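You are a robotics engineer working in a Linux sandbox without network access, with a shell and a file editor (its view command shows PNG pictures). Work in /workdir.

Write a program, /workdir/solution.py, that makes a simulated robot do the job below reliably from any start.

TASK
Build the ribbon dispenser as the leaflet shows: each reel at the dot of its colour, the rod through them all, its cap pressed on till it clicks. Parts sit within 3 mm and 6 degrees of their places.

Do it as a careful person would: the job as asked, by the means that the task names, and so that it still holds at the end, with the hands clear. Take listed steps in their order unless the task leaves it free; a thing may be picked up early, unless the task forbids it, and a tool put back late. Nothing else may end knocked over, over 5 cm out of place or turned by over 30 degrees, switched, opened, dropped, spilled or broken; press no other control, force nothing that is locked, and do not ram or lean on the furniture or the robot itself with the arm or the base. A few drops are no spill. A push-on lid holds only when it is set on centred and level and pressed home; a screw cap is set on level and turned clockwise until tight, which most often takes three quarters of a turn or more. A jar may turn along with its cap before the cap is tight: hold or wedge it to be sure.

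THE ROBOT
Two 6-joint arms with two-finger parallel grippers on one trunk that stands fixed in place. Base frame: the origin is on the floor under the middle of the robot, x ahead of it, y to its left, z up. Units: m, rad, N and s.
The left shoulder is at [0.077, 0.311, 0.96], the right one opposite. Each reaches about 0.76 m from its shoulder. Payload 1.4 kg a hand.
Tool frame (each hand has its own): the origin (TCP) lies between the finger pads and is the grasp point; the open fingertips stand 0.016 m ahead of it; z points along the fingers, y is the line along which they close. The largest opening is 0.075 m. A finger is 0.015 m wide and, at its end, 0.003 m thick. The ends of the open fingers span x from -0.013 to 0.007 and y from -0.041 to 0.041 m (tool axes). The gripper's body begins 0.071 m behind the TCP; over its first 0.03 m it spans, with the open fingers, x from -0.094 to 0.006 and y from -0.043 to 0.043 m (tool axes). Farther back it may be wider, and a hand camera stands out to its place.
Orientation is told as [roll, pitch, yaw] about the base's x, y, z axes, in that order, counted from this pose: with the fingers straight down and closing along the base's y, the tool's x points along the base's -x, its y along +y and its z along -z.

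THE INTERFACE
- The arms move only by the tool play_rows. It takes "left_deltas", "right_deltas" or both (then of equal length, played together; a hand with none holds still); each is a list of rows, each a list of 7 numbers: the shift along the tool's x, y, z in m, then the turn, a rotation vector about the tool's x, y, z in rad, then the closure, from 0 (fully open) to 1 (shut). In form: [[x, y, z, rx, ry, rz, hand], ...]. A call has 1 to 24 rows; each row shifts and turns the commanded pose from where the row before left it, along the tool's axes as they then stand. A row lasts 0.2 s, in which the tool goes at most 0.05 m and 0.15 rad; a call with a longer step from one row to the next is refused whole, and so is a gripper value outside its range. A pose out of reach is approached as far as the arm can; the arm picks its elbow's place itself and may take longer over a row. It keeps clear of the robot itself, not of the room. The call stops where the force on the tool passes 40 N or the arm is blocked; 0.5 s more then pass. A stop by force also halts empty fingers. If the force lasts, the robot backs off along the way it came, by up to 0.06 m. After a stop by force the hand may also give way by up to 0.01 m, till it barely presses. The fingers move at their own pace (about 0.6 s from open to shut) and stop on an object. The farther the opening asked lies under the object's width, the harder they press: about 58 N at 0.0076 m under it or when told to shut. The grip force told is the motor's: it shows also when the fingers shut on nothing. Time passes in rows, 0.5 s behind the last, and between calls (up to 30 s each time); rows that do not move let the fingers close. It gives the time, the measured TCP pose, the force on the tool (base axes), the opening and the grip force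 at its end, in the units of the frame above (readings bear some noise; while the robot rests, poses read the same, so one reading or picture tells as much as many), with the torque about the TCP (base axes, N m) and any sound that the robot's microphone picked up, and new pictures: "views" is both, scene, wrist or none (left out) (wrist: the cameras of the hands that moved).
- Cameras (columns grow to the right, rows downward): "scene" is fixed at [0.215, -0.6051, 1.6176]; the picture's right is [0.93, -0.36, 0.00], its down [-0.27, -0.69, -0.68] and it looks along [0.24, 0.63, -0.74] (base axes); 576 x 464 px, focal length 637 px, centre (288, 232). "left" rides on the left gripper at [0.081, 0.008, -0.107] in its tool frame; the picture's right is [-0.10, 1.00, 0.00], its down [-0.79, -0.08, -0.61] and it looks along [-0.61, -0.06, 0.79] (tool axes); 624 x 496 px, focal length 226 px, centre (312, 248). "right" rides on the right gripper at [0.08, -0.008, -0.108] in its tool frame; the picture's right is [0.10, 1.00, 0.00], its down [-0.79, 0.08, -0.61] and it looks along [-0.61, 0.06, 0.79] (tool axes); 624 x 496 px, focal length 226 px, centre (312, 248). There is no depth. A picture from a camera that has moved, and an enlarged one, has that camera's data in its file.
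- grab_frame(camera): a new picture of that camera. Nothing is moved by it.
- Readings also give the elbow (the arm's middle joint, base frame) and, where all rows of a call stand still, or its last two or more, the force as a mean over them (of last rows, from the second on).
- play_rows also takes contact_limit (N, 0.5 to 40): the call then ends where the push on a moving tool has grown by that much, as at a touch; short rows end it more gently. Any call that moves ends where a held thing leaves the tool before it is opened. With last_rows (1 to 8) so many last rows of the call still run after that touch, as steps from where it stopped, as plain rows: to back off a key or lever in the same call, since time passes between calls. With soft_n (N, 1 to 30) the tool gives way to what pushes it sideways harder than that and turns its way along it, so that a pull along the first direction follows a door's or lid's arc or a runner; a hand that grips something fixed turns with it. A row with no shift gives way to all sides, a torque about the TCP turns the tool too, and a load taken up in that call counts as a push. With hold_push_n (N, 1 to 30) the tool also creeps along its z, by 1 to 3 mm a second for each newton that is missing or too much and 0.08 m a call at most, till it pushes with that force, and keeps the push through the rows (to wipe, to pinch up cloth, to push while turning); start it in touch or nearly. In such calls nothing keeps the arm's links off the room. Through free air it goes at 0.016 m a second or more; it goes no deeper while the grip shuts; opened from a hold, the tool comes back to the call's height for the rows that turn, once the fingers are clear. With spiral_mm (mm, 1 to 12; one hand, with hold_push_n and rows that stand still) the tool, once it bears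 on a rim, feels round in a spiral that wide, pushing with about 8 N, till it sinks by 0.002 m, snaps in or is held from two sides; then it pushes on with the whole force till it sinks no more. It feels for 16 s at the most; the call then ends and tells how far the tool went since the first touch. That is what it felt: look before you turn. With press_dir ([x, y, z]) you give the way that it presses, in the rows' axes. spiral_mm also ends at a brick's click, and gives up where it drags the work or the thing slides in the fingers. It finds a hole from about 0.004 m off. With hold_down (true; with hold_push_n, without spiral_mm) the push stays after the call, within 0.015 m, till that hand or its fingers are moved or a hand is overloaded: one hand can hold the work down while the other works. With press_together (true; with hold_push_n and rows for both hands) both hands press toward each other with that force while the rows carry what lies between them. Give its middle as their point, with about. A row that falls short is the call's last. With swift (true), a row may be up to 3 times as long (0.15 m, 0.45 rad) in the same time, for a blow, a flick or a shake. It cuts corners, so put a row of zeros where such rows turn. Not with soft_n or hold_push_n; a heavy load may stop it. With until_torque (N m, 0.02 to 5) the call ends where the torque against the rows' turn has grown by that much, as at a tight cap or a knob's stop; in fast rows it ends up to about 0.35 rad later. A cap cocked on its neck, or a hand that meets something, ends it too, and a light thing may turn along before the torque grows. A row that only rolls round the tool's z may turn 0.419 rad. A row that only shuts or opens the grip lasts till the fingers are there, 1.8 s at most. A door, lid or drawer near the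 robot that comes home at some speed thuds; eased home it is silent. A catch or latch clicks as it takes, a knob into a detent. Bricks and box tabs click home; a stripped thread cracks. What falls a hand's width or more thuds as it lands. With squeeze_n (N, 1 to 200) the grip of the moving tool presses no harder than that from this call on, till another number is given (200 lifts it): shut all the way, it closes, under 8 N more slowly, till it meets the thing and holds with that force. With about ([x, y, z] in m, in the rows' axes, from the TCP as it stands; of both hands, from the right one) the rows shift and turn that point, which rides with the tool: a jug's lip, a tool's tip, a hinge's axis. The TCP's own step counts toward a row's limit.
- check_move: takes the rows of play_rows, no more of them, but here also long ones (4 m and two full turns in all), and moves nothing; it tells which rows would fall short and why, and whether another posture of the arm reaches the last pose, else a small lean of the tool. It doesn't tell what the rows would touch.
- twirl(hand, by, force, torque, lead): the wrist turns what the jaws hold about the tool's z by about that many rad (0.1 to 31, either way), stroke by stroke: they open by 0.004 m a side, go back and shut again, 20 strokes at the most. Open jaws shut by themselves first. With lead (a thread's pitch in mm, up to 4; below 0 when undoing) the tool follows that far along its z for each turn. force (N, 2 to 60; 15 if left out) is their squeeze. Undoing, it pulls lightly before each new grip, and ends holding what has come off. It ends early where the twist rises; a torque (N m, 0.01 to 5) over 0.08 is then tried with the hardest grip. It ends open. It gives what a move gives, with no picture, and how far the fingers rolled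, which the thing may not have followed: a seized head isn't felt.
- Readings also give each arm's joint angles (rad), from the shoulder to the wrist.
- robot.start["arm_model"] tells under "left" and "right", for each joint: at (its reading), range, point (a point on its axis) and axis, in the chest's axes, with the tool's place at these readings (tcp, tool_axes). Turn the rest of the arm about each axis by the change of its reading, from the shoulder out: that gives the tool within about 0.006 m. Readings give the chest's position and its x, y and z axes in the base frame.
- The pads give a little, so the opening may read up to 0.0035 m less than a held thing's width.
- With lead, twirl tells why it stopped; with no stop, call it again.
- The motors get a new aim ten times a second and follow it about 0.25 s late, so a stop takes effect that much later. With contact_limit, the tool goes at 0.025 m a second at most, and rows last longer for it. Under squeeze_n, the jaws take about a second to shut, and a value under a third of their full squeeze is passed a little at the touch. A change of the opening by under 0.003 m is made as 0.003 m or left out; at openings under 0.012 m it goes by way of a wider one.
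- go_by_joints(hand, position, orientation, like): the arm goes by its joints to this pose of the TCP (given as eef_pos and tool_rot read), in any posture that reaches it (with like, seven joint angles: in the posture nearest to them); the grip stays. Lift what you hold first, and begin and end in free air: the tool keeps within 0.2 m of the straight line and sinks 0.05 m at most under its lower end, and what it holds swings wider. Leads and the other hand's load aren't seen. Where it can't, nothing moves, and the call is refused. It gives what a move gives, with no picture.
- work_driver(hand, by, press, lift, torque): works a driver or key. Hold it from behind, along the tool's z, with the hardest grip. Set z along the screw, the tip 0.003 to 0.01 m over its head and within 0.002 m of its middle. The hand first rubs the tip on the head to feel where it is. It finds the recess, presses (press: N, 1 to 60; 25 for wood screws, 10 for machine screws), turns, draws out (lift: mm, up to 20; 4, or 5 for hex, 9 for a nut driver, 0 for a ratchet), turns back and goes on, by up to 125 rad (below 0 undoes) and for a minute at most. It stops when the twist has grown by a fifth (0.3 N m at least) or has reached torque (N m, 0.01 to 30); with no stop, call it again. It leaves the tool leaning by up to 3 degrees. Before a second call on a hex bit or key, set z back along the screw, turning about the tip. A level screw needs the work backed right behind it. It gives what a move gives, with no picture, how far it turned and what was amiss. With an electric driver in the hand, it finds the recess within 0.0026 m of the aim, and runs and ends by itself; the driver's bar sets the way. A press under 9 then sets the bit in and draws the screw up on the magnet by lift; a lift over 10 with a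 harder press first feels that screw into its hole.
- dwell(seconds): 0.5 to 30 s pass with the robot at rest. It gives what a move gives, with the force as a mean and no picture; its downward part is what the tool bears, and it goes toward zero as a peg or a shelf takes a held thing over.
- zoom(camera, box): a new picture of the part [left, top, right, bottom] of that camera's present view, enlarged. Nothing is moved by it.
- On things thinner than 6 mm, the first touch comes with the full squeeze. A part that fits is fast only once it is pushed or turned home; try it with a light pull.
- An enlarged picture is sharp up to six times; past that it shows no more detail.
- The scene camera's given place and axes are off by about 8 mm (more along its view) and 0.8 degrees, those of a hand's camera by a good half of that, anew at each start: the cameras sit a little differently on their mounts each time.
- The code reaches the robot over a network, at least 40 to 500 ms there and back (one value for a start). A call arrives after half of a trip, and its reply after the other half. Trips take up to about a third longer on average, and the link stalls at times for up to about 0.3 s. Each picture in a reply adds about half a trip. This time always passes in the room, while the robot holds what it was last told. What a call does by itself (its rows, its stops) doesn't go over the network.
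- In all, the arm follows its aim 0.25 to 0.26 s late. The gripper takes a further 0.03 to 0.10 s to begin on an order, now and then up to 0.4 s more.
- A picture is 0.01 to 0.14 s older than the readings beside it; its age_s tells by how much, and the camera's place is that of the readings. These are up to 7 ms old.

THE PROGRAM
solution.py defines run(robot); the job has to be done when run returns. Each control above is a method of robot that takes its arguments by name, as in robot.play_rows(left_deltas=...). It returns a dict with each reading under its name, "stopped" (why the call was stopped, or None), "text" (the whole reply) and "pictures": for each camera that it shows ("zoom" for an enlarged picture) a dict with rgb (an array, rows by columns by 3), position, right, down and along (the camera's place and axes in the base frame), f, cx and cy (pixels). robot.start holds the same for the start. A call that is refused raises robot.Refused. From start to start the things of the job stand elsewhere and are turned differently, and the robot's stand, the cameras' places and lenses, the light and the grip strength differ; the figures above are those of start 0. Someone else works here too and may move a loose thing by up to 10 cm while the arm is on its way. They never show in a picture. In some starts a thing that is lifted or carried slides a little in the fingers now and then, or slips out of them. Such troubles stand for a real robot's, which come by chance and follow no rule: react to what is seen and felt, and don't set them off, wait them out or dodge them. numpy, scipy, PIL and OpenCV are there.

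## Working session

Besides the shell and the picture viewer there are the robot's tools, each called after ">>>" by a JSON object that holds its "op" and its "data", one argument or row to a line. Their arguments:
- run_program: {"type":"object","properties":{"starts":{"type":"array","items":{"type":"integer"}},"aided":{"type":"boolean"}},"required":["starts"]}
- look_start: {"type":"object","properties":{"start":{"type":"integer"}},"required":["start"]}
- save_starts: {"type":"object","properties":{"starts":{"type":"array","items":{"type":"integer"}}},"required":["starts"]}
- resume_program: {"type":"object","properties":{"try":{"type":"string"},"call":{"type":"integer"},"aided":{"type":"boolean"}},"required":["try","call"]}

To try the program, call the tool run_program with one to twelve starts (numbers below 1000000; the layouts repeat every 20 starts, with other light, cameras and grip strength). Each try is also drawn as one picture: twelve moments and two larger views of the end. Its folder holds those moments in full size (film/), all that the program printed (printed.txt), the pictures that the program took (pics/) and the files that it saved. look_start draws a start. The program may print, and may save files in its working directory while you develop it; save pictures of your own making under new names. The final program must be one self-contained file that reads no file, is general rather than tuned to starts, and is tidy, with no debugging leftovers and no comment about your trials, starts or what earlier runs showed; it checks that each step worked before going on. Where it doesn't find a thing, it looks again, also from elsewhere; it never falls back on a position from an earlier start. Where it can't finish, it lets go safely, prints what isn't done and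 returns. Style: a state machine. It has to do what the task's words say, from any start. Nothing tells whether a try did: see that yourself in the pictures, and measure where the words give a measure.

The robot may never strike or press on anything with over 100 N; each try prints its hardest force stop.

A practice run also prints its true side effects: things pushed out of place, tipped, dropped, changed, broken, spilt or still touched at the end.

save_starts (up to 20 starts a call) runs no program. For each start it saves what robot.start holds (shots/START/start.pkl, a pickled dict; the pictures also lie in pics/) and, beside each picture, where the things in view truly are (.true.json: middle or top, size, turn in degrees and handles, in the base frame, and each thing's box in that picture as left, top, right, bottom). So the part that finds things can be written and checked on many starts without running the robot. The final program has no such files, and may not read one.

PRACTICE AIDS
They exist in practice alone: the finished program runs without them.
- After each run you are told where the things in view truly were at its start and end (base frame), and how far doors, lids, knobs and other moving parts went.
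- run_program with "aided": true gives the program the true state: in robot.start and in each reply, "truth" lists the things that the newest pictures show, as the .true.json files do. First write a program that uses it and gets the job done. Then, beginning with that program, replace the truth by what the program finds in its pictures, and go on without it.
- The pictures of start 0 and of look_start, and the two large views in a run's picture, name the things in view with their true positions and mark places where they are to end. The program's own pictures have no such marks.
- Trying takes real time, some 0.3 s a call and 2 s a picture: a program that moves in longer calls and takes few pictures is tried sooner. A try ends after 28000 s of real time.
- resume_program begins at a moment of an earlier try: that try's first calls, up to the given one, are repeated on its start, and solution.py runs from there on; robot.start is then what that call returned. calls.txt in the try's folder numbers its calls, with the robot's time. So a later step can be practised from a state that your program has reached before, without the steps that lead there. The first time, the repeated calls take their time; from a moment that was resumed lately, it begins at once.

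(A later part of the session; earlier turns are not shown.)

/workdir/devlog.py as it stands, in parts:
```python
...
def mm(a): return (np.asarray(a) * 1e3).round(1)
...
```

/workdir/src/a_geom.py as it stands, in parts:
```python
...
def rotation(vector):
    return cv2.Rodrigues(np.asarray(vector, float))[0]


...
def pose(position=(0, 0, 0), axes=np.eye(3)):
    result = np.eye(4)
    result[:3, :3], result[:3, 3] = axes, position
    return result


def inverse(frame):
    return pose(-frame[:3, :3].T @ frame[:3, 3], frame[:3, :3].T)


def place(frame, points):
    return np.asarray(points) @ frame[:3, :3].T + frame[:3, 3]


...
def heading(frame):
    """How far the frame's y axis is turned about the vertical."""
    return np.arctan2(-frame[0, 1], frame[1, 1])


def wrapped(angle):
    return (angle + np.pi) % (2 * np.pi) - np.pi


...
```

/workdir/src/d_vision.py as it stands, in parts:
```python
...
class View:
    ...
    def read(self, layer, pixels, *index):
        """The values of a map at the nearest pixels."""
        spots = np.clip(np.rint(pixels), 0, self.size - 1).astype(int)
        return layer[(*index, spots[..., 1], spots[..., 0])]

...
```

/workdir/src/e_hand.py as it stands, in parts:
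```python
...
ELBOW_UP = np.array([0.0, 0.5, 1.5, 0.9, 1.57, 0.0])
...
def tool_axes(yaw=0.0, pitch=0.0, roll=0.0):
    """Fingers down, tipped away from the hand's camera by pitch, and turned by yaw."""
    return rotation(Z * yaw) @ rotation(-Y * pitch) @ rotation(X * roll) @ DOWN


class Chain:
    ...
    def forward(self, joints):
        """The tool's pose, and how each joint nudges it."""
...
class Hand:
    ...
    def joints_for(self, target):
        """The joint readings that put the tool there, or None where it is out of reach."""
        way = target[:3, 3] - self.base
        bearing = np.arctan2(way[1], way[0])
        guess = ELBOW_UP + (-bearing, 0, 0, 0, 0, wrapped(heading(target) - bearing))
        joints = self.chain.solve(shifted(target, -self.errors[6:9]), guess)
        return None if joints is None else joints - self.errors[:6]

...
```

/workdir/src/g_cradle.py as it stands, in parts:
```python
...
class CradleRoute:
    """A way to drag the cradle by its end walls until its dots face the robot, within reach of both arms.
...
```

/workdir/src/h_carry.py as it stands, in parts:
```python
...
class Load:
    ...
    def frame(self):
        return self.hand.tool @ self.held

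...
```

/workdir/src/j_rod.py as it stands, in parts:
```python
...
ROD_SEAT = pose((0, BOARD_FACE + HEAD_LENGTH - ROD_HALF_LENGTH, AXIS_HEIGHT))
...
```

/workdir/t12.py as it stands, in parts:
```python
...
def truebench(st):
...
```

```bash
cd /workdir && cat src/g_cradle.py src/h_carry.py
```

```text
# ---------------------------------------------------------------- turning the cradle

END_WALL, END_WALL_THICKNESS = 0.1156, 0.0117
WALL_OPENING = 0.026
CELL, TURNS = 0.01, 48


class CradleRoute:
    """A way to drag the cradle by its end walls until its dots face the robot, within reach of both arms.

    A node is the cradle's x and y in cells and its heading in parts of a full turn."""

    def __init__(self, bench):
        self.others = bench.bodies(bench.cradle)
        self.outline = np.array(lattice((-CRADLE_HALF_WIDTH, CRADLE_HALF_WIDTH, 9),
                                        (-CRADLE_HALF_LENGTH, CRADLE_HALF_LENGTH, 25), (0.018, 0.018, 1)))
        stocked = [frame[0, 3] for _, frame in self.others]
        self.near = min(stocked) - 0.03
        self.far = max(max(stocked) + 0.1, place(bench.cradle.frame, self.outline)[:, 0].max())
        self.grips = []
        for hand, end, yaw, pitch in itertools.product(bench.hands, (-1, 1), (0, np.pi), (0.0, 0.3, 0.6)):
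            fingertips = pose((0, end * END_WALL, 0.0175), tool_axes(yaw, pitch))
            self.grips.append((hand, fingertips @ pose((0, 0, -0.016))))
        frame = bench.cradle.frame
        self.start = (*map(round, frame[:2, 3] / CELL), round(heading(frame) / (2 * np.pi) * TURNS) % TURNS)
        self.goal = min(itertools.product(range(36, 66), range(-12, 13), (0,)),
                        key=lambda node: np.hypot(node[0] - 36, 0.5 * node[1]) + 1000 * max(0, 0.03 - self.room(node)))

    @staticmethod
    def frame(node):
        return upright(node[0] * CELL, node[1] * CELL, TABLE + CRADLE_FOOT, node[2] * 2 * np.pi / TURNS)

    @functools.cache
    def room(self, node):
        """How far the cradle stays from the other things and from the unknown parts of the table."""
        points = place(self.frame(node), self.outline)
        return min(gap(points, self.others), points[:, 0].min() - self.near, self.far + 0.018 - points[:, 0].max())

    def can_hold(self, node, index):
        hand, grip = self.grips[index]
        tool = self.frame(node) @ grip
        return (hand.leeway(shifted(tool, 0.02 * Z)) > 0.02
                and gap(place(tool, gripper_points(WALL_OPENING)), self.others) > 0.007)

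    def first_stroke(self):
        """The hand, its grip and the cradle's poses for the first stroke of the cheapest route."""
        def estimate(node):
            turn = min(node[2], TURNS - node[2])
            return 2 * (1.5 * turn + abs(node[0] - self.goal[0]) + abs(node[1] - self.goal[1]))

        free = -1
        queue, seen = [(0.0, 0.0, ((self.start, free),))], set()
        while queue and len(seen) < 40000:
            _, cost, path = heapq.heappop(queue)
            node, grip = path[-1]
            if path[-1] in seen:
                continue
            seen.add(path[-1])
            if grip != free and not self.can_hold(node, grip):
                continue
            if node == self.goal:
                stroke = list(itertools.takewhile(lambda state: state[1] != free, path[1:]))
                note("route", len(seen), [(a, b) for a, b in path if b == free], node, len(path))
                return (*self.grips[stroke[0][1]], [self.frame(node) for node, _ in stroke])
            if grip == free:
                moves = [(node, index, 1.0) for index in range(len(self.grips))]
            else:
                moves = [(node, free, 15.0)]
                for step, price in zip(np.r_[np.eye(3), -np.eye(3)].astype(int), (1, 1, 1.5) * 2):
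                    after = (node[0] + step[0], node[1] + step[1], (node[2] + step[2]) % TURNS)
                    if self.room(after) > min(0.006, self.room(node)):
                        moves.append((after, grip, price + 1000 * max(0, 0.018 - self.room(after))))
            for after, held, price in moves:
                heapq.heappush(queue, (cost + price + estimate(after), cost + price, (*path, (after, held))))
        raise Setback("there is no room to turn the cradle")


def drag_cradle(bench, hand, grip, frames):
    """Takes the cradle by an end wall and drags it through the frames."""
    cradle = bench.cradle
    hand.set_opening(WALL_OPENING)
    bench.other(hand).park()
    hand.travel(hand.lifted(cradle.frame @ grip, TABLE + 0.07))
    if not bench.inspect(hand, cradle):
        raise Setback("the cradle is not where it was")
    hand.move(shifted(cradle.frame @ grip, 0.017 * Z), 0.01)
    hand.settle(shifted(cradle.frame @ grip, 0.017 * Z), 0.002)
    hand.move(cradle.frame @ grip, 0.006)
    hand.settle(cradle.frame @ grip, 0.002, tries=2)
    held = inverse(hand.tool) @ cradle.frame
    if hand.grip(END_WALL_THICKNESS):
        for frame in frames[1:] + frames[-1:]:
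            hand.move(shifted(frame @ inverse(held), 0.003 * Z), 0.008)
            note("drag", mm(difference(hand.tool @ held, frame)), hand.opening, hand.force)
            if not hand.holds(END_WALL_THICKNESS):
                break
        cradle.frame = levelled(hand.tool @ held, cradle.rests)
        hand.relax()
    hand.set_opening(WALL_OPENING)
    hand.move(shifted(hand.tool, 0.02 * Z), 0.008)
    hand.travel(hand.vantage(cradle.frame[:3, 3], 0.24))
    if not bench.inspect(hand, cradle, reach=0.025):
        raise Setback("the cradle is not where it was put")


# ---------------------------------------------------------------- taking and carrying

IN_HAND = (0.004, 0.0003, 0.004, 0.005, 0.08, 0.005)  # the spread of a flat thing's pose between the fingers
HALF_TURN = upright(0, 0, 0, np.pi)


def fingertips_at(point, *angles):
    """The tool's pose with its fingertips at the point."""
    return pose(point, tool_axes(*angles)) @ pose((0, 0, -0.016))


def has_room(hand, tool, opening, bodies, margin=0.003):
    """Whether the arm reaches this pose and the way up from it, and the gripper touches nothing there."""
    points = place(tool, gripper_points(opening))
    return (min(hand.leeway(tool), hand.leeway(shifted(tool, 0.035 * Z))) > 0.03
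            and points[:, 2].min() > TABLE + 0.002 and gap(points, bodies) > margin)


def plan_face_grip(bench, thing, seat, height, opening):
    """A hand, and its pose in the thing's frame, to carry a flat thing to its seat by its faces."""
    others = bench.bodies(thing, bench.cradle, *(part for part in bench.parts if part.seat is not None))
    goal = bench.cradle.frame @ seat
    hands = sorted(bench.hands, key=lambda hand: -hand.outward * thing.frame[1, 3])
    for pitch, hand, turn in itertools.product(np.arange(0.1, 0.9, 0.05), hands, (np.eye(4), HALF_TURN)):
        grip = fingertips_at(Z * height, 0.0, pitch)
        if has_room(hand, thing.frame @ turn @ grip, opening, others) and has_room(hand, goal @ grip, 0.01, others):
            thing.frame = thing.frame @ turn
            return hand, grip
    raise Setback(f"no hand can take the {thing.name} to its place")


class Load:
    """A thing in a hand. Held is its pose in the tool frame."""

    def __init__(self, bench, hand, thing, width):
        self.bench, self.hand, self.thing, self.width = bench, hand, thing, width
        self.held = None

    @property
    def frame(self):
        return self.hand.tool @ self.held

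    def tool_for(self, frame):
        return frame @ inverse(self.held)

    def take(self, grip, opening, squeeze=200):
        """Looks at the thing from just above it, grips it and lifts it off its holder."""
        bench, hand, thing = self.bench, self.hand, self.thing
        rise = Z * (place(thing.frame, thing.shape.bounds)[:, 2].max() + 0.028 - (thing.frame @ grip)[2, 3])
        bench.other(hand).give_way(thing.frame)
        hand.set_opening(opening)
        hand.travel(shifted(thing.frame @ grip, rise))
        bench.confirm(hand, thing)
        hand.move(shifted(thing.frame @ grip, rise), 0.01)
        hand.settle(shifted(thing.frame @ grip, rise), 0.002, tries=3)
        hand.move(thing.frame @ grip, 0.008)
        hand.settle(thing.frame @ grip, 0.002, tries=3)
        before = hand.tool
        if not hand.grip(self.width, squeeze):
            raise Setback(f"the {thing.name} is not between the fingers")
        offset = difference(inverse(before) @ thing.frame, inverse(grip))
        note("taken", mm(offset), mm(difference(hand.tool, before)), hand.opening)
        self.held = shifted(inverse(grip), offset[:3] * (1, 0, 1))
        thing.frame = None
        hand.move(shifted(hand.tool, 0.015 * Z), 0.005)

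    def carry(self, frame):
        """Takes the load to this pose, above everything on the table."""
        hanging = self.hand.tool[2, 3] - self.corners[:, 2].min()
        self.hand.travel(self.tool_for(frame), max(CLEAR_HEIGHT, TABLE + 0.1 + hanging))
        self.check()

    def check(self):
        if not self.hand.holds(self.width):
            raise Setback(f"the {self.thing.name} has slipped out of the fingers")

    @property
    def corners(self):
        return place(self.frame, np.vstack(self.thing.shape.corners))

    def sight_cradle(self):
        """Measures where the cradle is as this hand's camera sees it."""
        view, self.bench.cradle.frame = self.bench.close_view(self.hand, self.corners, [(self.thing.shape, self.frame)])
        return view

    def side_view(self):
        """A view of the load from the other hand, brought in line with the cradle."""
        bench = self.bench
        view, cradle = bench.close_view(bench.other(self.hand), self.corners, [(self.thing.shape, self.frame)])
        view.register(cradle, bench.cradle.frame)
        return view

    def measure(self, views, spread):
        """Finds how the load sits in the fingers, and tells whether it was clearly seen."""
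        bench, shape = self.bench, self.thing.shape
        sighting = locate(shape, self.frame, spread, views, bench.bodies(), 0.01)
        note("measure", round(sighting.score, 2), sighting.count, mm(difference(sighting.frame, self.frame)))
        for view in views: show("load", view, [(bench.cradle.shape, bench.cradle.frame), (shape, sighting.frame)], bench.bodies(bench.cradle))
        if sighting.score > SURE:
            self.held = inverse(self.hand.tool) @ sighting.frame
        return sighting.score > SURE

    def release(self, seat, spare):
        """Lets go of the load at its seat and draws the fingers out."""
        hand = self.hand
        hand.set_opening(self.width + spare)
        self.thing.frame, self.thing.seat = self.bench.cradle.frame @ seat, seat
        hand.move(shifted(hand.tool, 0.035 * Z), 0.01)
```

```bash
cd /workdir && cat src/i_plates.py src/j_rod.py devlog.py dev.py e6.py e11.py e12.py e13.py t12.py t16.py
```

```text
# ---------------------------------------------------------------- plates and reels

SLOT_DEPTH = WALL_TOP - FLOOR_TOP
TILT = 0.08
# Where the plate's lower corner is aimed from try to try: across the cradle and along it.
SLOT_AIMS = ((2, 0), (2, 0), (3, 1), (3, -1), (5, 0), (0, 0), (2, 2), (2, -2), (4, 1), (4, -1))
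BAY_AIMS = (0, 0, 1.5, -1.5, 3, -3)


def slot_plate(bench, plate, seat):
    """Sets a board or divider into its slot: one corner first, then upright, then home."""
    low, high = plate.shape.bounds
    width, corner = high[1] - low[1], np.array([low[0], 0, low[2]])
    hand, grip = plan_face_grip(bench, plate, seat, high[2] - 0.018, width + 0.02)
    load = Load(bench, hand, plate, width)

    def poised(across, along, height, tilt=0.0):
        offset = pose(corner + (across, along, height), rotation(-Y * tilt)) @ pose(-corner)
        return bench.cradle.frame @ seat @ offset

    def lower(*where):
        hand.move(load.tool_for(poised(*where)), 0.004, free=False)
        load.check()
        note("   lower", mm(place(inverse(bench.cradle.frame @ seat) @ load.frame, corner) - corner), mm(rotation_vector((inverse(bench.cradle.frame @ seat) @ load.frame)[:3, :3])).round(), hand.force)
        return place(inverse(poised(0, 0, 0)) @ load.frame, np.zeros(3))[2]

    load.take(grip, width + 0.02)
    bench.watch(bench.other(hand), poised(0, 0, 0.015)[:3, 3])
    load.carry(poised(0, 0, SLOT_DEPTH + 0.018, TILT))
    for across, along in np.array(SLOT_AIMS) / 1000:
        own = load.sight_cradle()
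        load.measure([load.side_view(), own], IN_HAND)
        hand.move(load.tool_for(poised(across, along, SLOT_DEPTH + 0.004, TILT)), 0.008)
        hand.settle(load.tool_for(poised(across, along, SLOT_DEPTH + 0.004, TILT)), (0.0015, 0.0008, 0.003),
                    place(load.held, corner))
        note("   hover", mm(place(inverse(bench.cradle.frame @ seat) @ load.frame, corner) - corner))
        lower(across, along, SLOT_DEPTH - 0.008, TILT)
        if lower(-0.003, 0, SLOT_DEPTH - 0.013) < SLOT_DEPTH - 0.004 and lower(0, 0, -0.009) < 0.003:
            hand.relax()
            return load.release(seat, 0.01)
        hand.move(load.tool_for(poised(0, 0, SLOT_DEPTH + 0.01)), 0.006, free=False)
    raise Setback(f"the {plate.name} does not go into its slot")


def lay_reel(bench, reel, seat):
    """Lowers a reel between its plates as far as the fingers can follow, and lets it settle."""
    depth = 0.009
    hand, grip = plan_face_grip(bench, reel, seat, REEL_RADIUS - depth, REEL_WIDTH + 0.02)
    load = Load(bench, hand, reel, REEL_WIDTH)
    plate_top = FLOOR_TOP + (BOARD_HEIGHT if abs(seat[1, 3]) > 2 * PITCH else DIVIDER_HEIGHT) - seat[2, 3]
    lowest = plate_top - REEL_RADIUS + depth

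    def poised(along, height):
        return bench.cradle.frame @ seat @ pose((0, along, height))

    def height():
        return (inverse(poised(0, 0)) @ load.frame)[2, 3]

    load.take(grip, REEL_WIDTH + 0.02, 25)
    bench.other(hand).give_way(poised(0, 0))
    load.carry(poised(0, plate_top + REEL_RADIUS + 0.014))
    for along in np.array(BAY_AIMS) / 1000:
        load.sight_cradle()
        hover = min(plate_top + REEL_RADIUS + 0.002, height())
        hand.move(load.tool_for(poised(along, hover)), 0.008)
        hand.settle(load.tool_for(poised(along, hover)), (0.003, 0.0008, 0.004), place(load.held, -REEL_RADIUS * Z))
        note("   hover", mm(difference(load.frame, poised(0, 0))))
        for level in np.linspace(hover, lowest, int((hover - lowest) / 0.011) + 2)[1:]:
            hand.move(load.tool_for(poised(along * (level > plate_top), level)), 0.006, free=False)
            load.check()
            note("   low", mm(difference(load.frame, poised(0, 0))), mm(level), hand.force)
            if height() > level + 0.007:
                break
        if height() < lowest + 0.007:
            return load.release(seat, 0.008)
        hand.move(load.tool_for(poised(0, height() + 0.007)), 0.006, free=False)
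    raise Setback(f"the {reel.name} does not go into its bay")


# ---------------------------------------------------------------- rod and cap

AXIS_HEIGHT = FLOOR_TOP + HOLE_HEIGHT
BOARD_FACE = BOARD_SLOT + BOARD_THICKNESS / 2
ROD_SEAT = pose((0, BOARD_FACE + HEAD_LENGTH - ROD_HALF_LENGTH, AXIS_HEIGHT))
ROD_TIP = np.array([0, -ROD_HALF_LENGTH, 0])
ROD_IN_HAND = (0.005, 0.003, 0.005, 0.04, 0.001, 0.03)
END_PITCH = 0.55


def end_grip(hand, along, depth, roll=0.0):
    """The tool's pose to hold a round part that lies along y, leaning away from the dispenser."""
    axes = rotation(-Y * roll) @ tool_axes(-hand.outward * np.pi / 2, END_PITCH)
    return pose(along * Y, axes) @ pose((0, 0, depth - 0.016))


def least_roll(hand, grip, frames):
    """How far the grip has to be rolled about the part's axis for the arm to reach all the frames."""
    for roll in np.arange(0, 0.9, 0.05):
        if all(hand.leeway(frame @ pose(axes=rotation(-Y * roll)) @ grip) > 0.04 for frame in frames):
            return pose(axes=rotation(-Y * roll))
    raise Setback(f"the {hand.side} hand cannot reach that far")


def thread_rod(bench):
    """Takes the rod by its head and feeds it in from the red end."""
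    hand, observer, rod, cradle = bench.left, bench.right, bench.rod, bench.cradle
    load = Load(bench, hand, rod, 2 * HEAD_RADIUS)
    grip = end_grip(hand, ROD_HALF_LENGTH - 0.005, 0.007)
    stroke = ROD_HALF_LENGTH * 2 - HEAD_LENGTH

    def drawn(out):
        return cradle.frame @ ROD_SEAT @ pose(out * Y) @ roll

    first = least_roll(hand, grip, [rod.frame, shifted(rod.frame, 0.04 * Z)])
    roll = least_roll(hand, grip, [cradle.frame @ ROD_SEAT @ pose(out * Y) for out in (0, 0.1, stroke + 0.03)])
    load.take(first @ grip, 2 * HEAD_RADIUS + 0.02)
    load.held = load.held @ first
    observer.park()
    load.carry(drawn(stroke + 0.025))
    hand.settle(load.tool_for(drawn(stroke + 0.025)), 0.002, place(load.held, ROD_TIP))
    views = []
    for distance, yaw, pitch, slant in ((0.31, 0.5, 0.6, 0.5), (0.33, 1.1, 0.1, 0.3)):
        observer.travel(observer.vantage(place(load.frame, ROD_TIP), distance, yaw, pitch, slant=slant))
        views.append(load.side_view())
    load.measure(views[::-1], ROD_IN_HAND)
    def say(tag): note(tag, mm(place(inverse(drawn(0)) @ load.frame, ROD_TIP) - ROD_TIP), mm(difference(load.frame, drawn(0))[3:]), hand.force)
    hand.move(load.tool_for(drawn(stroke + 0.006)), 0.008)
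    hand.settle(load.tool_for(drawn(stroke + 0.006)), (0.001, 0.003, 0.001), place(load.held, ROD_TIP)); say("poised")
    load.measure([load.side_view()], ROD_IN_HAND)
    for out in np.arange(stroke - 0.012, -0.02, -0.02):
        hand.move(load.tool_for(drawn(max(out, -0.004))), 0.007, free=False); say(f"in {mm(out)}")
        if place(inverse(drawn(0)), load.frame[:3, 3])[1] > out + 0.012 and out > 0:
            break
    load.measure([load.side_view()], ROD_IN_HAND)
    return load


# ---- dev helpers
import pickle, time, traceback
np.set_printoptions(precision=2, suppress=True, linewidth=200)
LOG = []
SHOWN = [0]
def show(name, v, bodies, others=()):
    im = v.rgb[..., ::-1].copy()
    for j, (sh, T) in enumerate(bodies):
        for p in visible_edges(sh, T, v, [b for i, b in enumerate(bodies) if i != j] + list(others))[1]:
            cv2.circle(im, tuple(int(a) for a in np.round(p)), 1, [(0, 255, 0), (255, 0, 255), (255, 255, 0)][j % 3], -1)
    SHOWN[0] += 1
    cv2.imwrite(f"ov{SHOWN[0]:03d}_{name}.jpg", im)
def mm(a): return (np.asarray(a) * 1e3).round(1)
def dump(): pickle.dump(LOG, open('log.pkl', 'wb'))
CALLS = [0]
def note(*a):
    with open('notes.txt', 'a') as f: print(f'[{CALLS[0]}]', *a, file=f)
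class Counting:
    def __init__(s, robot): s.robot, s.start, s.Refused = robot, robot.start, robot.Refused
    def __getattr__(s, name):
        def call(**kw):
            CALLS[0] += 1
            r = getattr(s.robot, name)(**kw)
            if r.get('stopped') or 'short' in r['text'] or r.get('sound') or r.get('sounds'): note('REPLY', name, r['text'][:400].replace('\n', ' | '))
            return r
        return call
def save_state(B, name):
    pickle.dump(dict(call=CALLS[0], things=[(t.frame, t.seat) for t in (B.cradle, *B.parts)],
        hands=[{k: v for k, v in h.__dict__.items() if k not in ('robot', 'chain', 'reply')} for h in B.hands],
        start={k: ({c: {**p, 'rgb': p['rgb']} for c, p in v.items()} if k == 'pictures' else v) for k, v in B.left.robot.start.items()}), open(f'state_{name}.pkl', 'wb'))
    note('STATE', name)
def load_state(robot, path):
    d = pickle.load(open(path, 'rb')); now = robot.start; robot.start = d['start']; B = Bench(robot); CALLS[0] = d['call']
    for t, (f, s) in zip((B.cradle, *B.parts), d['things']): t.frame, t.seat = f, s
    for h, v in zip(B.hands, d['hands']): h.__dict__.update(v)
    return B
_look = Hand.look
def _logged(self, points=None):
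    v = _look(self, points)
    if RECORD[0]: LOG.append(dict(side=self.side, call=CALLS[0], tag=RECORD[0], picture=dict(rgb=v.rgb, f=v.focal, cx=v.centre[0] + .5, cy=v.centre[1] + .5), frame=v.frame, white=v.white, opening=self.opening, mount=self.mount, tool=self.tool, joints=self.joints))
    return v
RECORD = [None]
Hand.look = _logged
_steer = Hand.steer
TRACE = [False]
def _traced(self, goal, *a, **k):
    q0, c0 = self.joints, self.chain.solve(self.command, self.joints)
    r = _steer(self, goal, *a, **k)
    if TRACE[0]: note('      steer want', mm(goal - q0).round(), 'got', mm(self.joints - q0).round(), 'miss mm', mm(self.tool[:3, 3] - self.tool_at(goal)[0][:3, 3]))
    return r
Hand.steer = _traced
import glob,pickle,sys,time
for f in sorted(glob.glob('/workdir/src/[a-y]_*.py')): exec(compile(open(f).read(),f,'exec'))
from mont import mont
np.set_printoptions(precision=2,suppress=True,linewidth=200)
def overlay(v,bodies,others=(),k=2,crop=None):
    im=cv2.resize(v.rgb[...,::-1],None,fx=k,fy=k,interpolation=cv2.INTER_CUBIC)
    for j,(sh,T) in enumerate(bodies):
        for p in visible_edges(sh,T,v,[b for i,b in enumerate(bodies) if i!=j]+list(others))[1]: cv2.circle(im,tuple(np.round((p+0.5)*k-0.5).astype(int)),1,[(0,255,0),(255,0,255),(255,255,0)][j%3],-1)
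    return im if crop is None else im[crop[1]*k:crop[3]*k,crop[0]*k:crop[2]*k]
def rpy2R(r): return Rotation.from_euler('xyz',r).as_matrix()@np.diag([-1.,1,-1])

def note(*a): print(*a)
def mm(a): return (np.asarray(a)*1e3).round(1)
def show(*a,**k): pass
def logview(e): return View(e['picture'],e['frame'],e['white'],[(gripper_shape(e['opening']),inverse(e['mount']))])
def run(robot):
    robot=Counting(robot); B=Bench(robot); L,R=B.hands
    for h in B.hands: h.park()
    B.calibrate(R); R.park(); B.calibrate(L); B.survey()
    for k in range(6):
        r=CradleRoute(B); d=difference(B.cradle.frame,r.frame(r.goal)); note('cradle off',mm(d))
        if np.linalg.norm(d[:2])<0.015 and abs(d[5])<0.08: break
        drag_cradle(B,*r.first_stroke())
    for h in B.hands: h.park()
    save_state(B,'turned'); print(k,mm(d),CALLS)
def plates(B):
    for y,t in zip((1,-1),sorted(B.boards,key=lambda t:-t.frame[1,3])):
        note('=====',t.name,y); slot_plate(B,t,pose((0,y*BOARD_SLOT,FLOOR_TOP+HOLE_HEIGHT)))
    for k,t in zip(range(-2,3),sorted(B.dividers,key=lambda t:t.frame[0,3]-0.3*t.frame[1,3])):
        note('=====',t.name,k); slot_plate(B,t,pose((0,k*PITCH,FLOOR_TOP+HOLE_HEIGHT)))
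def run(robot):
    robot=Counting(robot); B=load_state(robot,'/workdir/runs/011_start3/state_turned.pkl'); L,R=B.hands
    plates(B); save_state(B,'plates')
def reels(B):
    for t in sorted(B.reels,key=lambda t:t.frame[0,3]+0.3*t.frame[1,3]):
        note('=====',t.name); lay_reel(B,t,pose((0,bay(B.reels.index(t)),FLOOR_TOP+HOLE_HEIGHT)))
def run(robot):
    robot=Counting(robot); B=load_state(robot,'/workdir/runs/018_start3/state_plates.pkl'); L,R=B.hands
    reels(B); save_state(B,'reels')
def run(robot):
    robot=Counting(robot); B=load_state(robot,'/workdir/runs/020_start3/state_reels.pkl'); L,R=B.hands
    load=thread_rod(B); pickle.dump(load.held,open('held.pkl','wb')); save_state(B,'rod')
from dev import *
import json
def truebench(st):
    class R: start=pickle.load(open(f'shots/{st}/start.pkl','rb'))
    B=Bench(R); T={}
    for f in glob.glob(f'shots/{st}/pics/*.true.json'):
        for t in json.load(open(f))['things']: T[t['name']]=t
    x0,y0=T['reel rod']['centre'][:2]; y0-=.005; c=T['dispenser cradle']
    B.cradle.frame=upright(*c['centre'][:2],TABLE,np.radians(c['yaw']+90))
    P=[(0,.005),(.095,.252),(0,.19),(.095,.314),(0,.314),(.095,.19),(0,.252),(.185,.19),(.185,-.19),(0,-.19),(0,-.245),(0,-.3),(.095,-.22),(.095,-.275),(.185,-.28)]
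    for t,(dx,dy) in zip(B.parts,P): t.frame=shifted(t.rests[0],(x0+dx,y0+dy,0))
    return B
if __name__=='__main__':
  for st in range(20):
    B=truebench(st); t=time.time(); r=CradleRoute(B); print(st,end=' ')
    try: h,g,fr=r.first_stroke(); print('    ',h.side,len(fr),round(time.time()-t,1),'min room',mm(min(gap(place(f,r.outline),r.others) for f in fr)))
    except Setback as e: print(e,time.time()-t)
from t12 import *
B=truebench(3); h=B.left; print(h.chain.limits.T)
for st in (0,3,18):
    B=truebench(st); r=CradleRoute(B); C=r.frame(r.goal); print(st,r.goal); h=B.left
    for pitch in (0.3,0.55):
      for out in (0,.12,.266):
        o=[]
        for roll in (0,.2,.4,.6):
            G=C@ROD_SEAT@pose(out*Y)@pose((0,.122,0),rotation(-Y*roll)@tool_axes(-np.pi/2,pitch))@pose((0,0,-.009))
            q=h.joints_for(G); o.append(None if q is None else (q[2:].round(2).tolist()))
        print(pitch,out,*o)
```

```bash
cd /workdir && ls runs runs/020_start3 runs/020_start3/film start0 start0/pics | head -120; ls -la v | tail -20
```

```text
runs:
002_start0
003_start10
004_start10
005_start10
006_start10
007_start10
008_start0
008_start18
008_start3
009_start0
009_start18
009_start3
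010_start0
010_start11
010_start18
010_start3
011_start18
011_start3
012_start3
013_start3
014_start3
015_start3
016_start3
017_start3
018_start3
019_start3
020_start3
021_start3

runs/020_start3:
calls.txt
film
film.png
notes.txt
ov001_orange_reel.jpg
ov002_purple_reel.jpg
ov003_green_reel.jpg
ov004_blue_reel.jpg
ov005_red_reel.jpg
ov006_yellow_reel.jpg
pics
printed.txt
solution.py
state_reels.pkl

runs/020_start3/film:
00_545s.png
01_574s.png
02_574s.png
03_605s.png
04_605s.png
05_639s.png
06_639s.png
07_673s.png
08_673s.png
09_709s.png
10_709s.png
11_730s.png

start0:
pics

start0/pics:
000_left.json
000_left.png
000_right.json
000_right.png
000_scene.json
000_scene.png
total 6560
drwxr-xr-x 2 agent agent    4096 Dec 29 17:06 .
drwxr-xr-x 8 agent agent    4096 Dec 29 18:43 ..
-rw-r--r-- 1 agent agent   89127 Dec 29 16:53 S.pkl
-rw-r--r-- 1 agent agent   90444 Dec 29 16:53 S2.pkl
-rw-r--r-- 1 agent agent 2095185 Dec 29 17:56 a.png
-rw-r--r-- 1 agent agent 2517881 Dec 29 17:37 b.png
-rw-r--r-- 1 agent agent 1903092 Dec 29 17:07 c.png
-rw-r--r-- 1 agent agent    1402 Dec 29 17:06 scene.pkl
```

View /workdir/runs/020_start3/film.png

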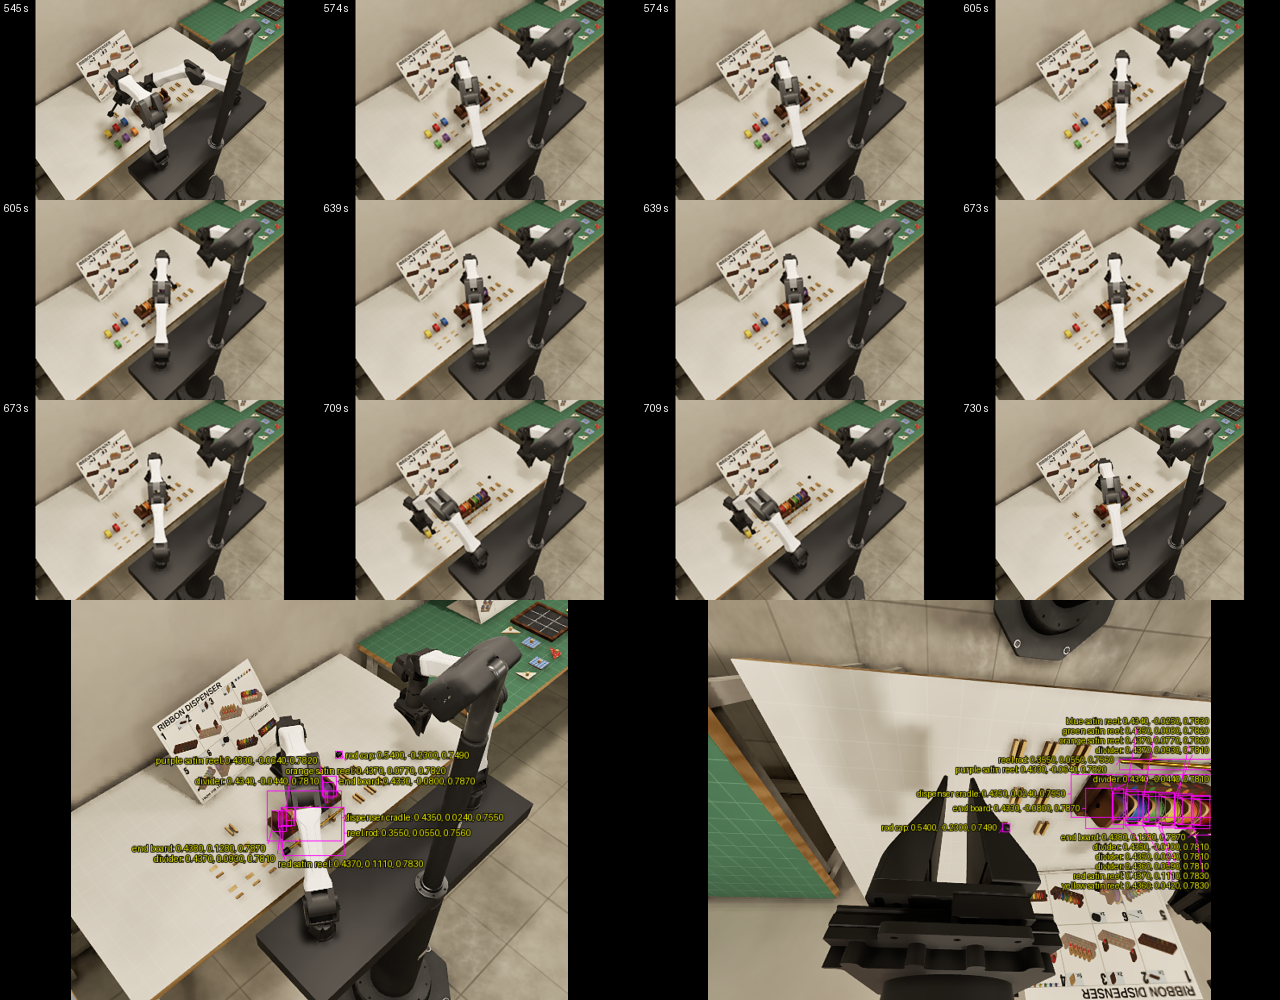

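View /workdir/start0/pics/000_scene.png

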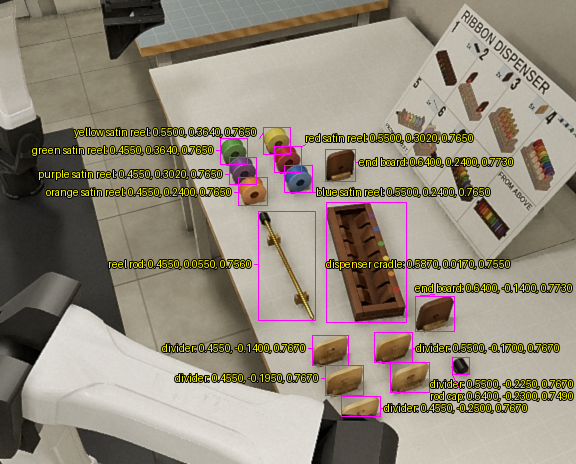

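```bash
cd /workdir && cat > t17.py <<'EOF'
from t12 import *
B=truebench(3); h=B.left; print(h.chain.limits.T)
F,J=h.chain.forward(h.joints)
print('joint points in tool frame', [mm(place(inverse(h.chain.tool),p)).round().tolist() for p in h.chain.points])
K=np.array([80,80,80,10,10,10.])
for st in (0,3,11,18):
    B=truebench(st); r=CradleRoute(B); C=r.frame(r.goal); print(st,r.goal)
    for pitch in (-0.3,-0.6):
      for name,h,P in [('pick',B.left,place(B.rod.frame,(0,.122,0))),('home',B.left,place(C@ROD_SEAT,(0,.122,0))),('out',B.left,place(C@ROD_SEAT,(0,.122+.266,0))),('cappick',B.right,B.cap.frame[:3,3]),('cap',B.right,place(C@ROD_SEAT,(0,-.135,0)))]:
        o=[]
        for roll in (0,.3,.6):
            G=pose(P,rotation(-Y*roll)@tool_axes(h.outward*np.pi/2,pitch))@pose((0,0,-.009))
            q=h.joints_for(G); o.append(None if q is None else (q[2:].round(2).tolist(), np.abs(h.chain.forward(q)[1][1,3:]).round(2).tolist()))
        print(pitch,name,*o)
EOF
python3 t17.py
```

```text
[[-2.58 -1.54  0.03 -1.54  0.03 -2.06]
 [ 3.02  2.06  3.05  1.54  3.11  2.06]]
joint points in tool frame [[252.0, 175.0, 44.0], [234.0, 164.0, 3.0], [173.0, 128.0, -251.0], [-44.0, 0.0, -240.0], [-78.0, -20.0, -166.0], [-44.0, -0.0, -131.0]]
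0 (54, 2, 0)
-0.3 pick ([1.75, 0.59, 1.27, 1.65], [0.02, 0.15, 0.0]) ([2.11, 0.09, 1.3, 1.65], [0.02, 0.15, 0.0]) ([2.39, -0.47, 1.32, 1.65], [0.02, 0.15, 0.0])
-0.3 home ([1.15, 0.94, 1.27, 1.71], [0.03, 0.14, 0.0]) ([1.63, 0.38, 1.32, 1.71], [0.03, 0.14, 0.0]) ([1.97, -0.17, 1.36, 1.71], [0.03, 0.14, 0.0])
-0.3 out ([0.49, 1.42, 1.29, 1.16], [0.09, 0.13, 0.0]) ([1.26, 0.76, 1.17, 1.12], [0.09, 0.13, 0.0]) ([1.65, 0.24, 1.04, 1.12], [0.09, 0.13, 0.0])
-0.3 cappick None ([0.83, 0.76, 1.26, 1.53], [0.01, 0.15, 0.0]) ([1.39, 0.1, 1.24, 1.53], [0.01, 0.15, 0.0])
-0.3 cap ([1.12, 0.93, 1.28, -4.52], [0.04, 0.14, 0.0]) ([1.61, 0.37, 1.34, -4.51], [0.04, 0.14, 0.0]) ([1.95, -0.17, 1.4, 1.76], [0.04, 0.14, 0.0])
-0.6 pick ([1.74, 0.55, 0.97, 1.53], [0.01, 0.11, 0.0]) ([2.04, 0.07, 0.96, 1.53], [0.01, 0.11, 0.0]) ([2.28, -0.46, 0.95, 1.53], [0.01, 0.11, 0.0])
-0.6 home ([1.19, 0.85, 0.97, 1.63], [0.01, 0.11, 0.0]) ([1.6, 0.32, 0.99, 1.63], [0.01, 0.11, 0.0]) ([1.89, -0.2, 1.0, 1.62], [0.01, 0.11, 0.0])
-0.6 out None ([0.85, 1.11, 0.91, 0.95], [0.09, 0.09, 0.0]) ([1.29, 0.61, 0.76, 0.92], [0.08, 0.09, 0.0])
-0.6 cappick None ([0.46, 0.95, 0.94, 1.43], [0.02, 0.11, 0.0]) ([-0.68, 1.18, 0.9, 1.44], [0.02, 0.11, 0.0])
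-0.6 cap ([1.2, 0.8, 0.97, -4.59], [0.02, 0.11, 0.0]) ([-1.12, 1.68, 1.01, 1.7], [0.02, 0.11, 0.0]) ([1.89, -0.24, 1.04, 1.69], [0.02, 0.11, 0.0])
3 (44, 2, 0)
-0.3 pick ([2.26, 0.34, 1.27, 1.67], [0.02, 0.15, 0.0]) ([2.56, -0.15, 1.31, 1.69], [0.02, 0.14, 0.0]) ([2.8, -0.77, 1.35, 1.69], [0.02, 0.14, 0.0])
-0.3 home ([1.81, 0.61, 1.28, 1.74], [0.04, 0.14, 0.0]) ([2.15, 0.13, 1.33, 1.76], [0.04, 0.14, 0.0]) ([2.43, -0.41, 1.4, 1.75], [0.04, 0.14, 0.0])
-0.3 out ([1.45, 0.97, 1.31, 1.06], [0.1, 0.13, 0.0]) ([1.8, 0.55, 1.16, 1.0], [0.11, 0.12, 0.0]) ([2.08, 0.11, 0.99, 0.98], [0.11, 0.12, 0.0])
-0.3 cappick ([1.16, 0.91, 1.27, -4.76], [0.01, 0.15, 0.0]) ([1.64, 0.35, 1.26, 1.52], [0.01, 0.15, 0.0]) ([1.98, -0.21, 1.24, 1.52], [0.01, 0.15, 0.0])
-0.3 cap ([1.79, 0.6, 1.28, -4.47], [0.05, 0.14, 0.0]) ([2.13, 0.12, 1.36, -4.45], [0.05, 0.14, 0.0]) ([2.41, -0.41, 1.45, 1.82], [0.05, 0.14, 0.0])
-0.6 pick ([2.25, 0.28, 0.97, 1.52], [0.01, 0.11, 0.0]) ([2.5, -0.2, 0.96, 1.52], [0.01, 0.11, 0.0]) ([2.7, -0.78, 0.94, 1.52], [0.01, 0.11, 0.0])
-0.6 home ([1.85, 0.51, 0.97, 1.64], [0.01, 0.11, 0.0]) ([2.14, 0.03, 0.99, 1.64], [0.01, 0.11, 0.0]) ([2.37, -0.49, 1.01, 1.64], [0.01, 0.11, 0.0])
-0.6 out ([1.2, 1.22, 1.08, 0.91], [0.1, 0.09, 0.0]) ([1.52, 0.86, 0.92, 0.81], [0.1, 0.08, 0.0]) ([1.76, 0.51, 0.75, 0.73], [0.1, 0.08, 0.0])
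-0.6 cappick ([1.08, 0.96, 0.98, -4.88], [0.03, 0.11, 0.0]) ([-1.03, 1.72, 0.93, 1.4], [0.03, 0.11, 0.0]) ([1.81, -0.11, 0.89, 1.4], [0.02, 0.11, 0.0])
-0.6 cap ([1.85, 0.46, 0.98, -4.55], [0.02, 0.11, 0.0]) ([2.14, -0.02, 1.02, 1.73], [0.03, 0.11, 0.0]) ([2.37, -0.54, 1.07, 1.72], [0.02, 0.11, 0.0])
11 (39, 2, 0)
-0.3 pick ([2.48, 0.24, 1.27, 1.7], [0.03, 0.14, 0.0]) ([2.76, -0.26, 1.32, 1.72], [0.03, 0.14, 0.0]) ([3.0, -0.98, 1.38, 1.73], [0.03, 0.14, 0.0])
-0.3 home ([2.07, 0.49, 1.28, 1.77], [0.04, 0.14, 0.0]) ([2.38, 0.02, 1.34, 1.79], [0.05, 0.14, 0.0]) ([2.64, -0.53, 1.42, 1.79], [0.05, 0.14, 0.0])
-0.3 out ([1.72, 0.86, 1.32, 1.0], [0.11, 0.12, 0.0]) ([2.01, 0.49, 1.15, 0.92], [0.12, 0.12, 0.0]) ([2.25, 0.09, 0.96, 0.87], [0.12, 0.11, 0.0])
-0.3 cappick ([1.53, 0.73, 1.27, -4.77], [0.01, 0.15, 0.0]) ([1.92, 0.21, 1.25, 1.51], [0.01, 0.15, 0.0]) ([2.22, -0.35, 1.23, 1.51], [0.01, 0.15, 0.0])
-0.3 cap ([2.04, 0.48, 1.28, -4.43], [0.06, 0.14, 0.0]) ([2.35, 0.01, 1.37, -4.41], [0.06, 0.14, 0.0]) ([2.61, -0.52, 1.48, 1.87], [0.06, 0.14, 0.0])
-0.6 pick ([2.47, 0.16, 0.97, 1.51], [0.01, 0.11, 0.0]) ([2.71, -0.33, 0.95, 1.5], [0.01, 0.11, 0.0]) ([2.89, -0.99, 0.93, 1.5], [0.01, 0.11, 0.0])
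-0.6 home ([2.11, 0.37, 0.97, 1.65], [0.01, 0.11, 0.0]) ([2.37, -0.1, 1.0, 1.66], [0.01, 0.11, 0.0]) ([2.59, -0.64, 1.02, 1.65], [0.01, 0.11, 0.0])
-0.6 out ([1.5, 1.1, 1.1, 0.84], [0.11, 0.08, 0.0]) ([1.74, 0.8, 0.94, 0.72], [0.11, 0.07, 0.0]) ([1.93, 0.51, 0.75, 0.6], [0.11, 0.06, 0.0])
-0.6 cappick ([1.46, 0.77, 0.98, -4.89], [0.03, 0.11, 0.0]) ([1.8, 0.28, 0.93, 1.37], [0.03, 0.11, 0.0]) ([2.06, -0.24, 0.88, 1.38], [0.03, 0.11, 0.0])
-0.6 cap ([2.11, 0.32, 0.98, -4.53], [0.03, 0.11, 0.0]) ([2.37, -0.16, 1.03, 1.76], [0.03, 0.11, 0.0]) ([2.58, -0.69, 1.08, 1.75], [0.03, 0.11, 0.0])
18 (36, 0, 0)
-0.3 pick ([2.66, 0.08, 1.29, 1.97], [0.08, 0.13, 0.0]) ([2.91, -0.4, 1.44, 2.04], [0.1, 0.13, 0.0]) ([3.11, -1.18, 1.65, 2.08], [0.11, 0.13, 0.0])
-0.3 home ([2.19, 0.42, 1.28, 1.86], [0.06, 0.14, 0.0]) ([2.48, -0.04, 1.38, 1.88], [0.07, 0.14, 0.0]) ([2.74, -0.59, 1.49, 1.88], [0.07, 0.14, 0.0])
-0.3 out ([1.91, 0.77, 1.32, 1.0], [0.11, 0.12, 0.0]) ([2.18, 0.42, 1.15, 0.92], [0.12, 0.12, 0.0]) ([2.41, 0.02, 0.96, 0.85], [0.12, 0.11, 0.0])
-0.3 cappick ([1.77, 0.65, 1.28, -4.91], [0.04, 0.14, 0.0]) ([2.11, 0.16, 1.21, 1.35], [0.05, 0.14, 0.0]) ([2.39, -0.38, 1.14, 1.35], [0.05, 0.14, 0.0])
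-0.3 cap ([2.2, 0.42, 1.28, -4.47], [0.05, 0.14, 0.0]) ([2.5, -0.03, 1.36, -4.44], [0.06, 0.14, 0.0]) ([2.75, -0.59, 1.46, 1.84], [0.06, 0.14, 0.0])
-0.6 pick ([2.71, -0.16, 0.98, 1.8], [0.04, 0.11, 0.0]) ([2.93, -0.75, 1.05, 1.83], [0.04, 0.11, 0.0]) ([3.07, -1.62, 1.15, 1.83], [0.04, 0.11, 0.0])
-0.6 home ([2.25, 0.25, 0.98, 1.74], [0.03, 0.11, 0.0]) ([2.5, -0.22, 1.03, 1.75], [0.03, 0.11, 0.0]) ([2.71, -0.78, 1.08, 1.74], [0.03, 0.11, 0.0])
-0.6 out ([1.71, 0.99, 1.1, 0.84], [0.11, 0.08, 0.0]) ([1.93, 0.71, 0.94, 0.7], [0.12, 0.07, 0.0]) ([2.1, 0.44, 0.75, 0.58], [0.12, 0.06, 0.0])
-0.6 cappick ([1.66, 0.75, 1.0, -5.06], [0.05, 0.11, 0.0]) ([1.95, 0.32, 0.91, 1.18], [0.06, 0.1, 0.0]) ([2.18, -0.16, 0.81, 1.16], [0.06, 0.1, 0.0])
-0.6 cap ([2.25, 0.28, 0.97, -4.59], [0.02, 0.11, 0.0]) ([2.5, -0.19, 1.01, 1.7], [0.02, 0.11, 0.0]) ([2.71, -0.75, 1.05, 1.69], [0.02, 0.11, 0.0])
```

```bash
cd /workdir && python3 - <<'EOF'
import re
p='src/e_hand.py'; s=open(p).read()
s=s.replace("guess = ELBOW_UP + (-bearing, 0, 0, 0, 0, wrapped(heading(target) - bearing))","guess = ELBOW_UP + self.outward * np.array([-bearing, 0, 0, 0, 0, wrapped(heading(target) - bearing)])")
open(p,'w').write(s)
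EOF
python3 t17.py | grep cap | cut -c1-200 | head -8; ls runs/0*/ov*cap* runs/0*/ov*survey* 2>/dev/null | head -20; cat runs/020_start3/printed.txt | tail -40; cat shots/3/pics/000_scene.true.json | head -c 1500
```

```text
-0.3 cappick None ([0.83, 0.76, 1.26, 1.53], [0.01, 0.15, 0.0]) ([1.39, 0.1, 1.24, 1.53], [0.01, 0.15, 0.0])
-0.3 cap ([1.12, 0.93, 1.28, 1.77], [0.04, 0.14, 0.0]) ([1.61, 0.37, 1.34, 1.77], [0.04, 0.14, 0.0]) ([1.95, -0.17, 1.4, 1.76], [0.04, 0.14, 0.0])
-0.6 cappick None ([0.46, 0.95, 0.94, 1.43], [0.02, 0.11, 0.0]) ([1.16, 0.23, 0.9, 1.44], [0.02, 0.11, 0.0])
-0.6 cap ([1.2, 0.8, 0.97, 1.7], [0.02, 0.11, 0.0]) ([1.6, 0.28, 1.01, 1.7], [0.02, 0.11, 0.0]) ([1.89, -0.24, 1.04, 1.69], [0.02, 0.11, 0.0])
-0.3 cappick ([1.16, 0.91, 1.27, 1.52], [0.01, 0.15, 0.0]) ([1.64, 0.35, 1.26, 1.52], [0.01, 0.15, 0.0]) ([1.98, -0.21, 1.24, 1.52], [0.01, 0.15, 0.0])
-0.3 cap ([1.79, 0.6, 1.28, 1.82], [0.05, 0.14, 0.0]) ([2.13, 0.12, 1.36, 1.83], [0.05, 0.14, 0.0]) ([2.41, -0.41, 1.45, 1.82], [0.05, 0.14, 0.0])
-0.6 cappick ([1.08, 0.96, 0.98, 1.41], [0.03, 0.11, 0.0]) ([1.51, 0.42, 0.93, 1.4], [0.03, 0.11, 0.0]) ([1.81, -0.11, 0.89, 1.4], [0.02, 0.11, 0.0])
-0.6 cap ([1.85, 0.46, 0.98, 1.73], [0.02, 0.11, 0.0]) ([2.14, -0.02, 1.02, 1.73], [0.03, 0.11, 0.0]) ([2.37, -0.54, 1.07, 1.72], [0.02, 0.11, 0.0])
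runs/008_start0/ov001_survey.jpg
runs/008_start0/ov002_survey.jpg
runs/008_start18/ov001_survey.jpg
runs/008_start18/ov002_survey.jpg
runs/008_start3/ov001_survey.jpg
runs/008_start3/ov002_survey.jpg
runs/009_start0/ov001_survey.jpg
runs/009_start0/ov002_survey.jpg
runs/009_start0/ov003_survey.jpg
runs/009_start0/ov004_survey.jpg
runs/009_start0/ov005_survey.jpg
runs/009_start0/ov006_survey.jpg
runs/009_start0/ov007_survey.jpg
runs/009_start0/ov008_survey.jpg
runs/009_start0/ov009_survey.jpg
runs/009_start0/ov010_survey.jpg
runs/009_start0/ov011_survey.jpg
runs/009_start0/ov012_survey.jpg
runs/009_start18/ov001_survey.jpg
runs/009_start18/ov002_survey.jpg
{"time_s": 0.0, "things": [{"name": "dispenser cradle", "centre": [0.531, 0.042, 0.755], "size": [0.243, 0.084, 0.03], "yaw": 55.0, "tilt": 0, "foot_top_z": [0.74, 0.77], "box": [199, 213, 279, 246]}, {"name": "end board", "centre": [0.54, 0.24, 0.773], "size": [0.009, 0.058, 0.066], "yaw": -90.0, "tilt": 0, "foot_top_z": [0.74, 0.806], "box": [176, 248, 194, 275]}, {"name": "end board", "centre": [0.54, -0.14, 0.773], "size": [0.009, 0.058, 0.066], "yaw": -90.0, "tilt": 0, "foot_top_z": [0.74, 0.806], "box": [281, 177, 296, 196]}, {"name": "divider", "centre": [0.355, -0.14, 0.767], "size": [0.006, 0.058, 0.054], "yaw": -90.0, "tilt": 0, "foot_top_z": [0.74, 0.794], "box": [325, 215, 342, 237]}, {"name": "divider", "centre": [0.355, -0.195, 0.767], "size": [0.006, 0.058, 0.054], "yaw": -90.0, "tilt": 0, "foot_top_z": [0.74, 0.794], "box": [339, 204, 356, 227]}, {"name": "divider", "centre": [0.355, -0.25, 0.767], "size": [0.006, 0.058, 0.054], "yaw": -90.0, "tilt": 0, "foot_top_z": [0.74, 0.794], "box": [352, 194, 369, 217]}, {"name": "divider", "centre": [0.45, -0.17, 0.767], "size": [0.006, 0.058, 0.054], "yaw": -90.0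, "tilt": 0, "foot_top_z": [0.74, 0.794], "box": [309, 191, 325, 213]}, {"name": "divider", "centre": [0.45, -0.225, 0.767], "size": [0.006, 0.058, 0.054], "yaw": -90.0, "tilt": 0, "foot_top_z": [0.74, 0.794], "box": [323, 181, 339, 203]}, {"name": "red satin reel", "centre": [0.45, 0.302, 0.765], "size": [0.049, 0.049, 0.024], "yaw": 180.0, "tilt": 90, "foot_
```

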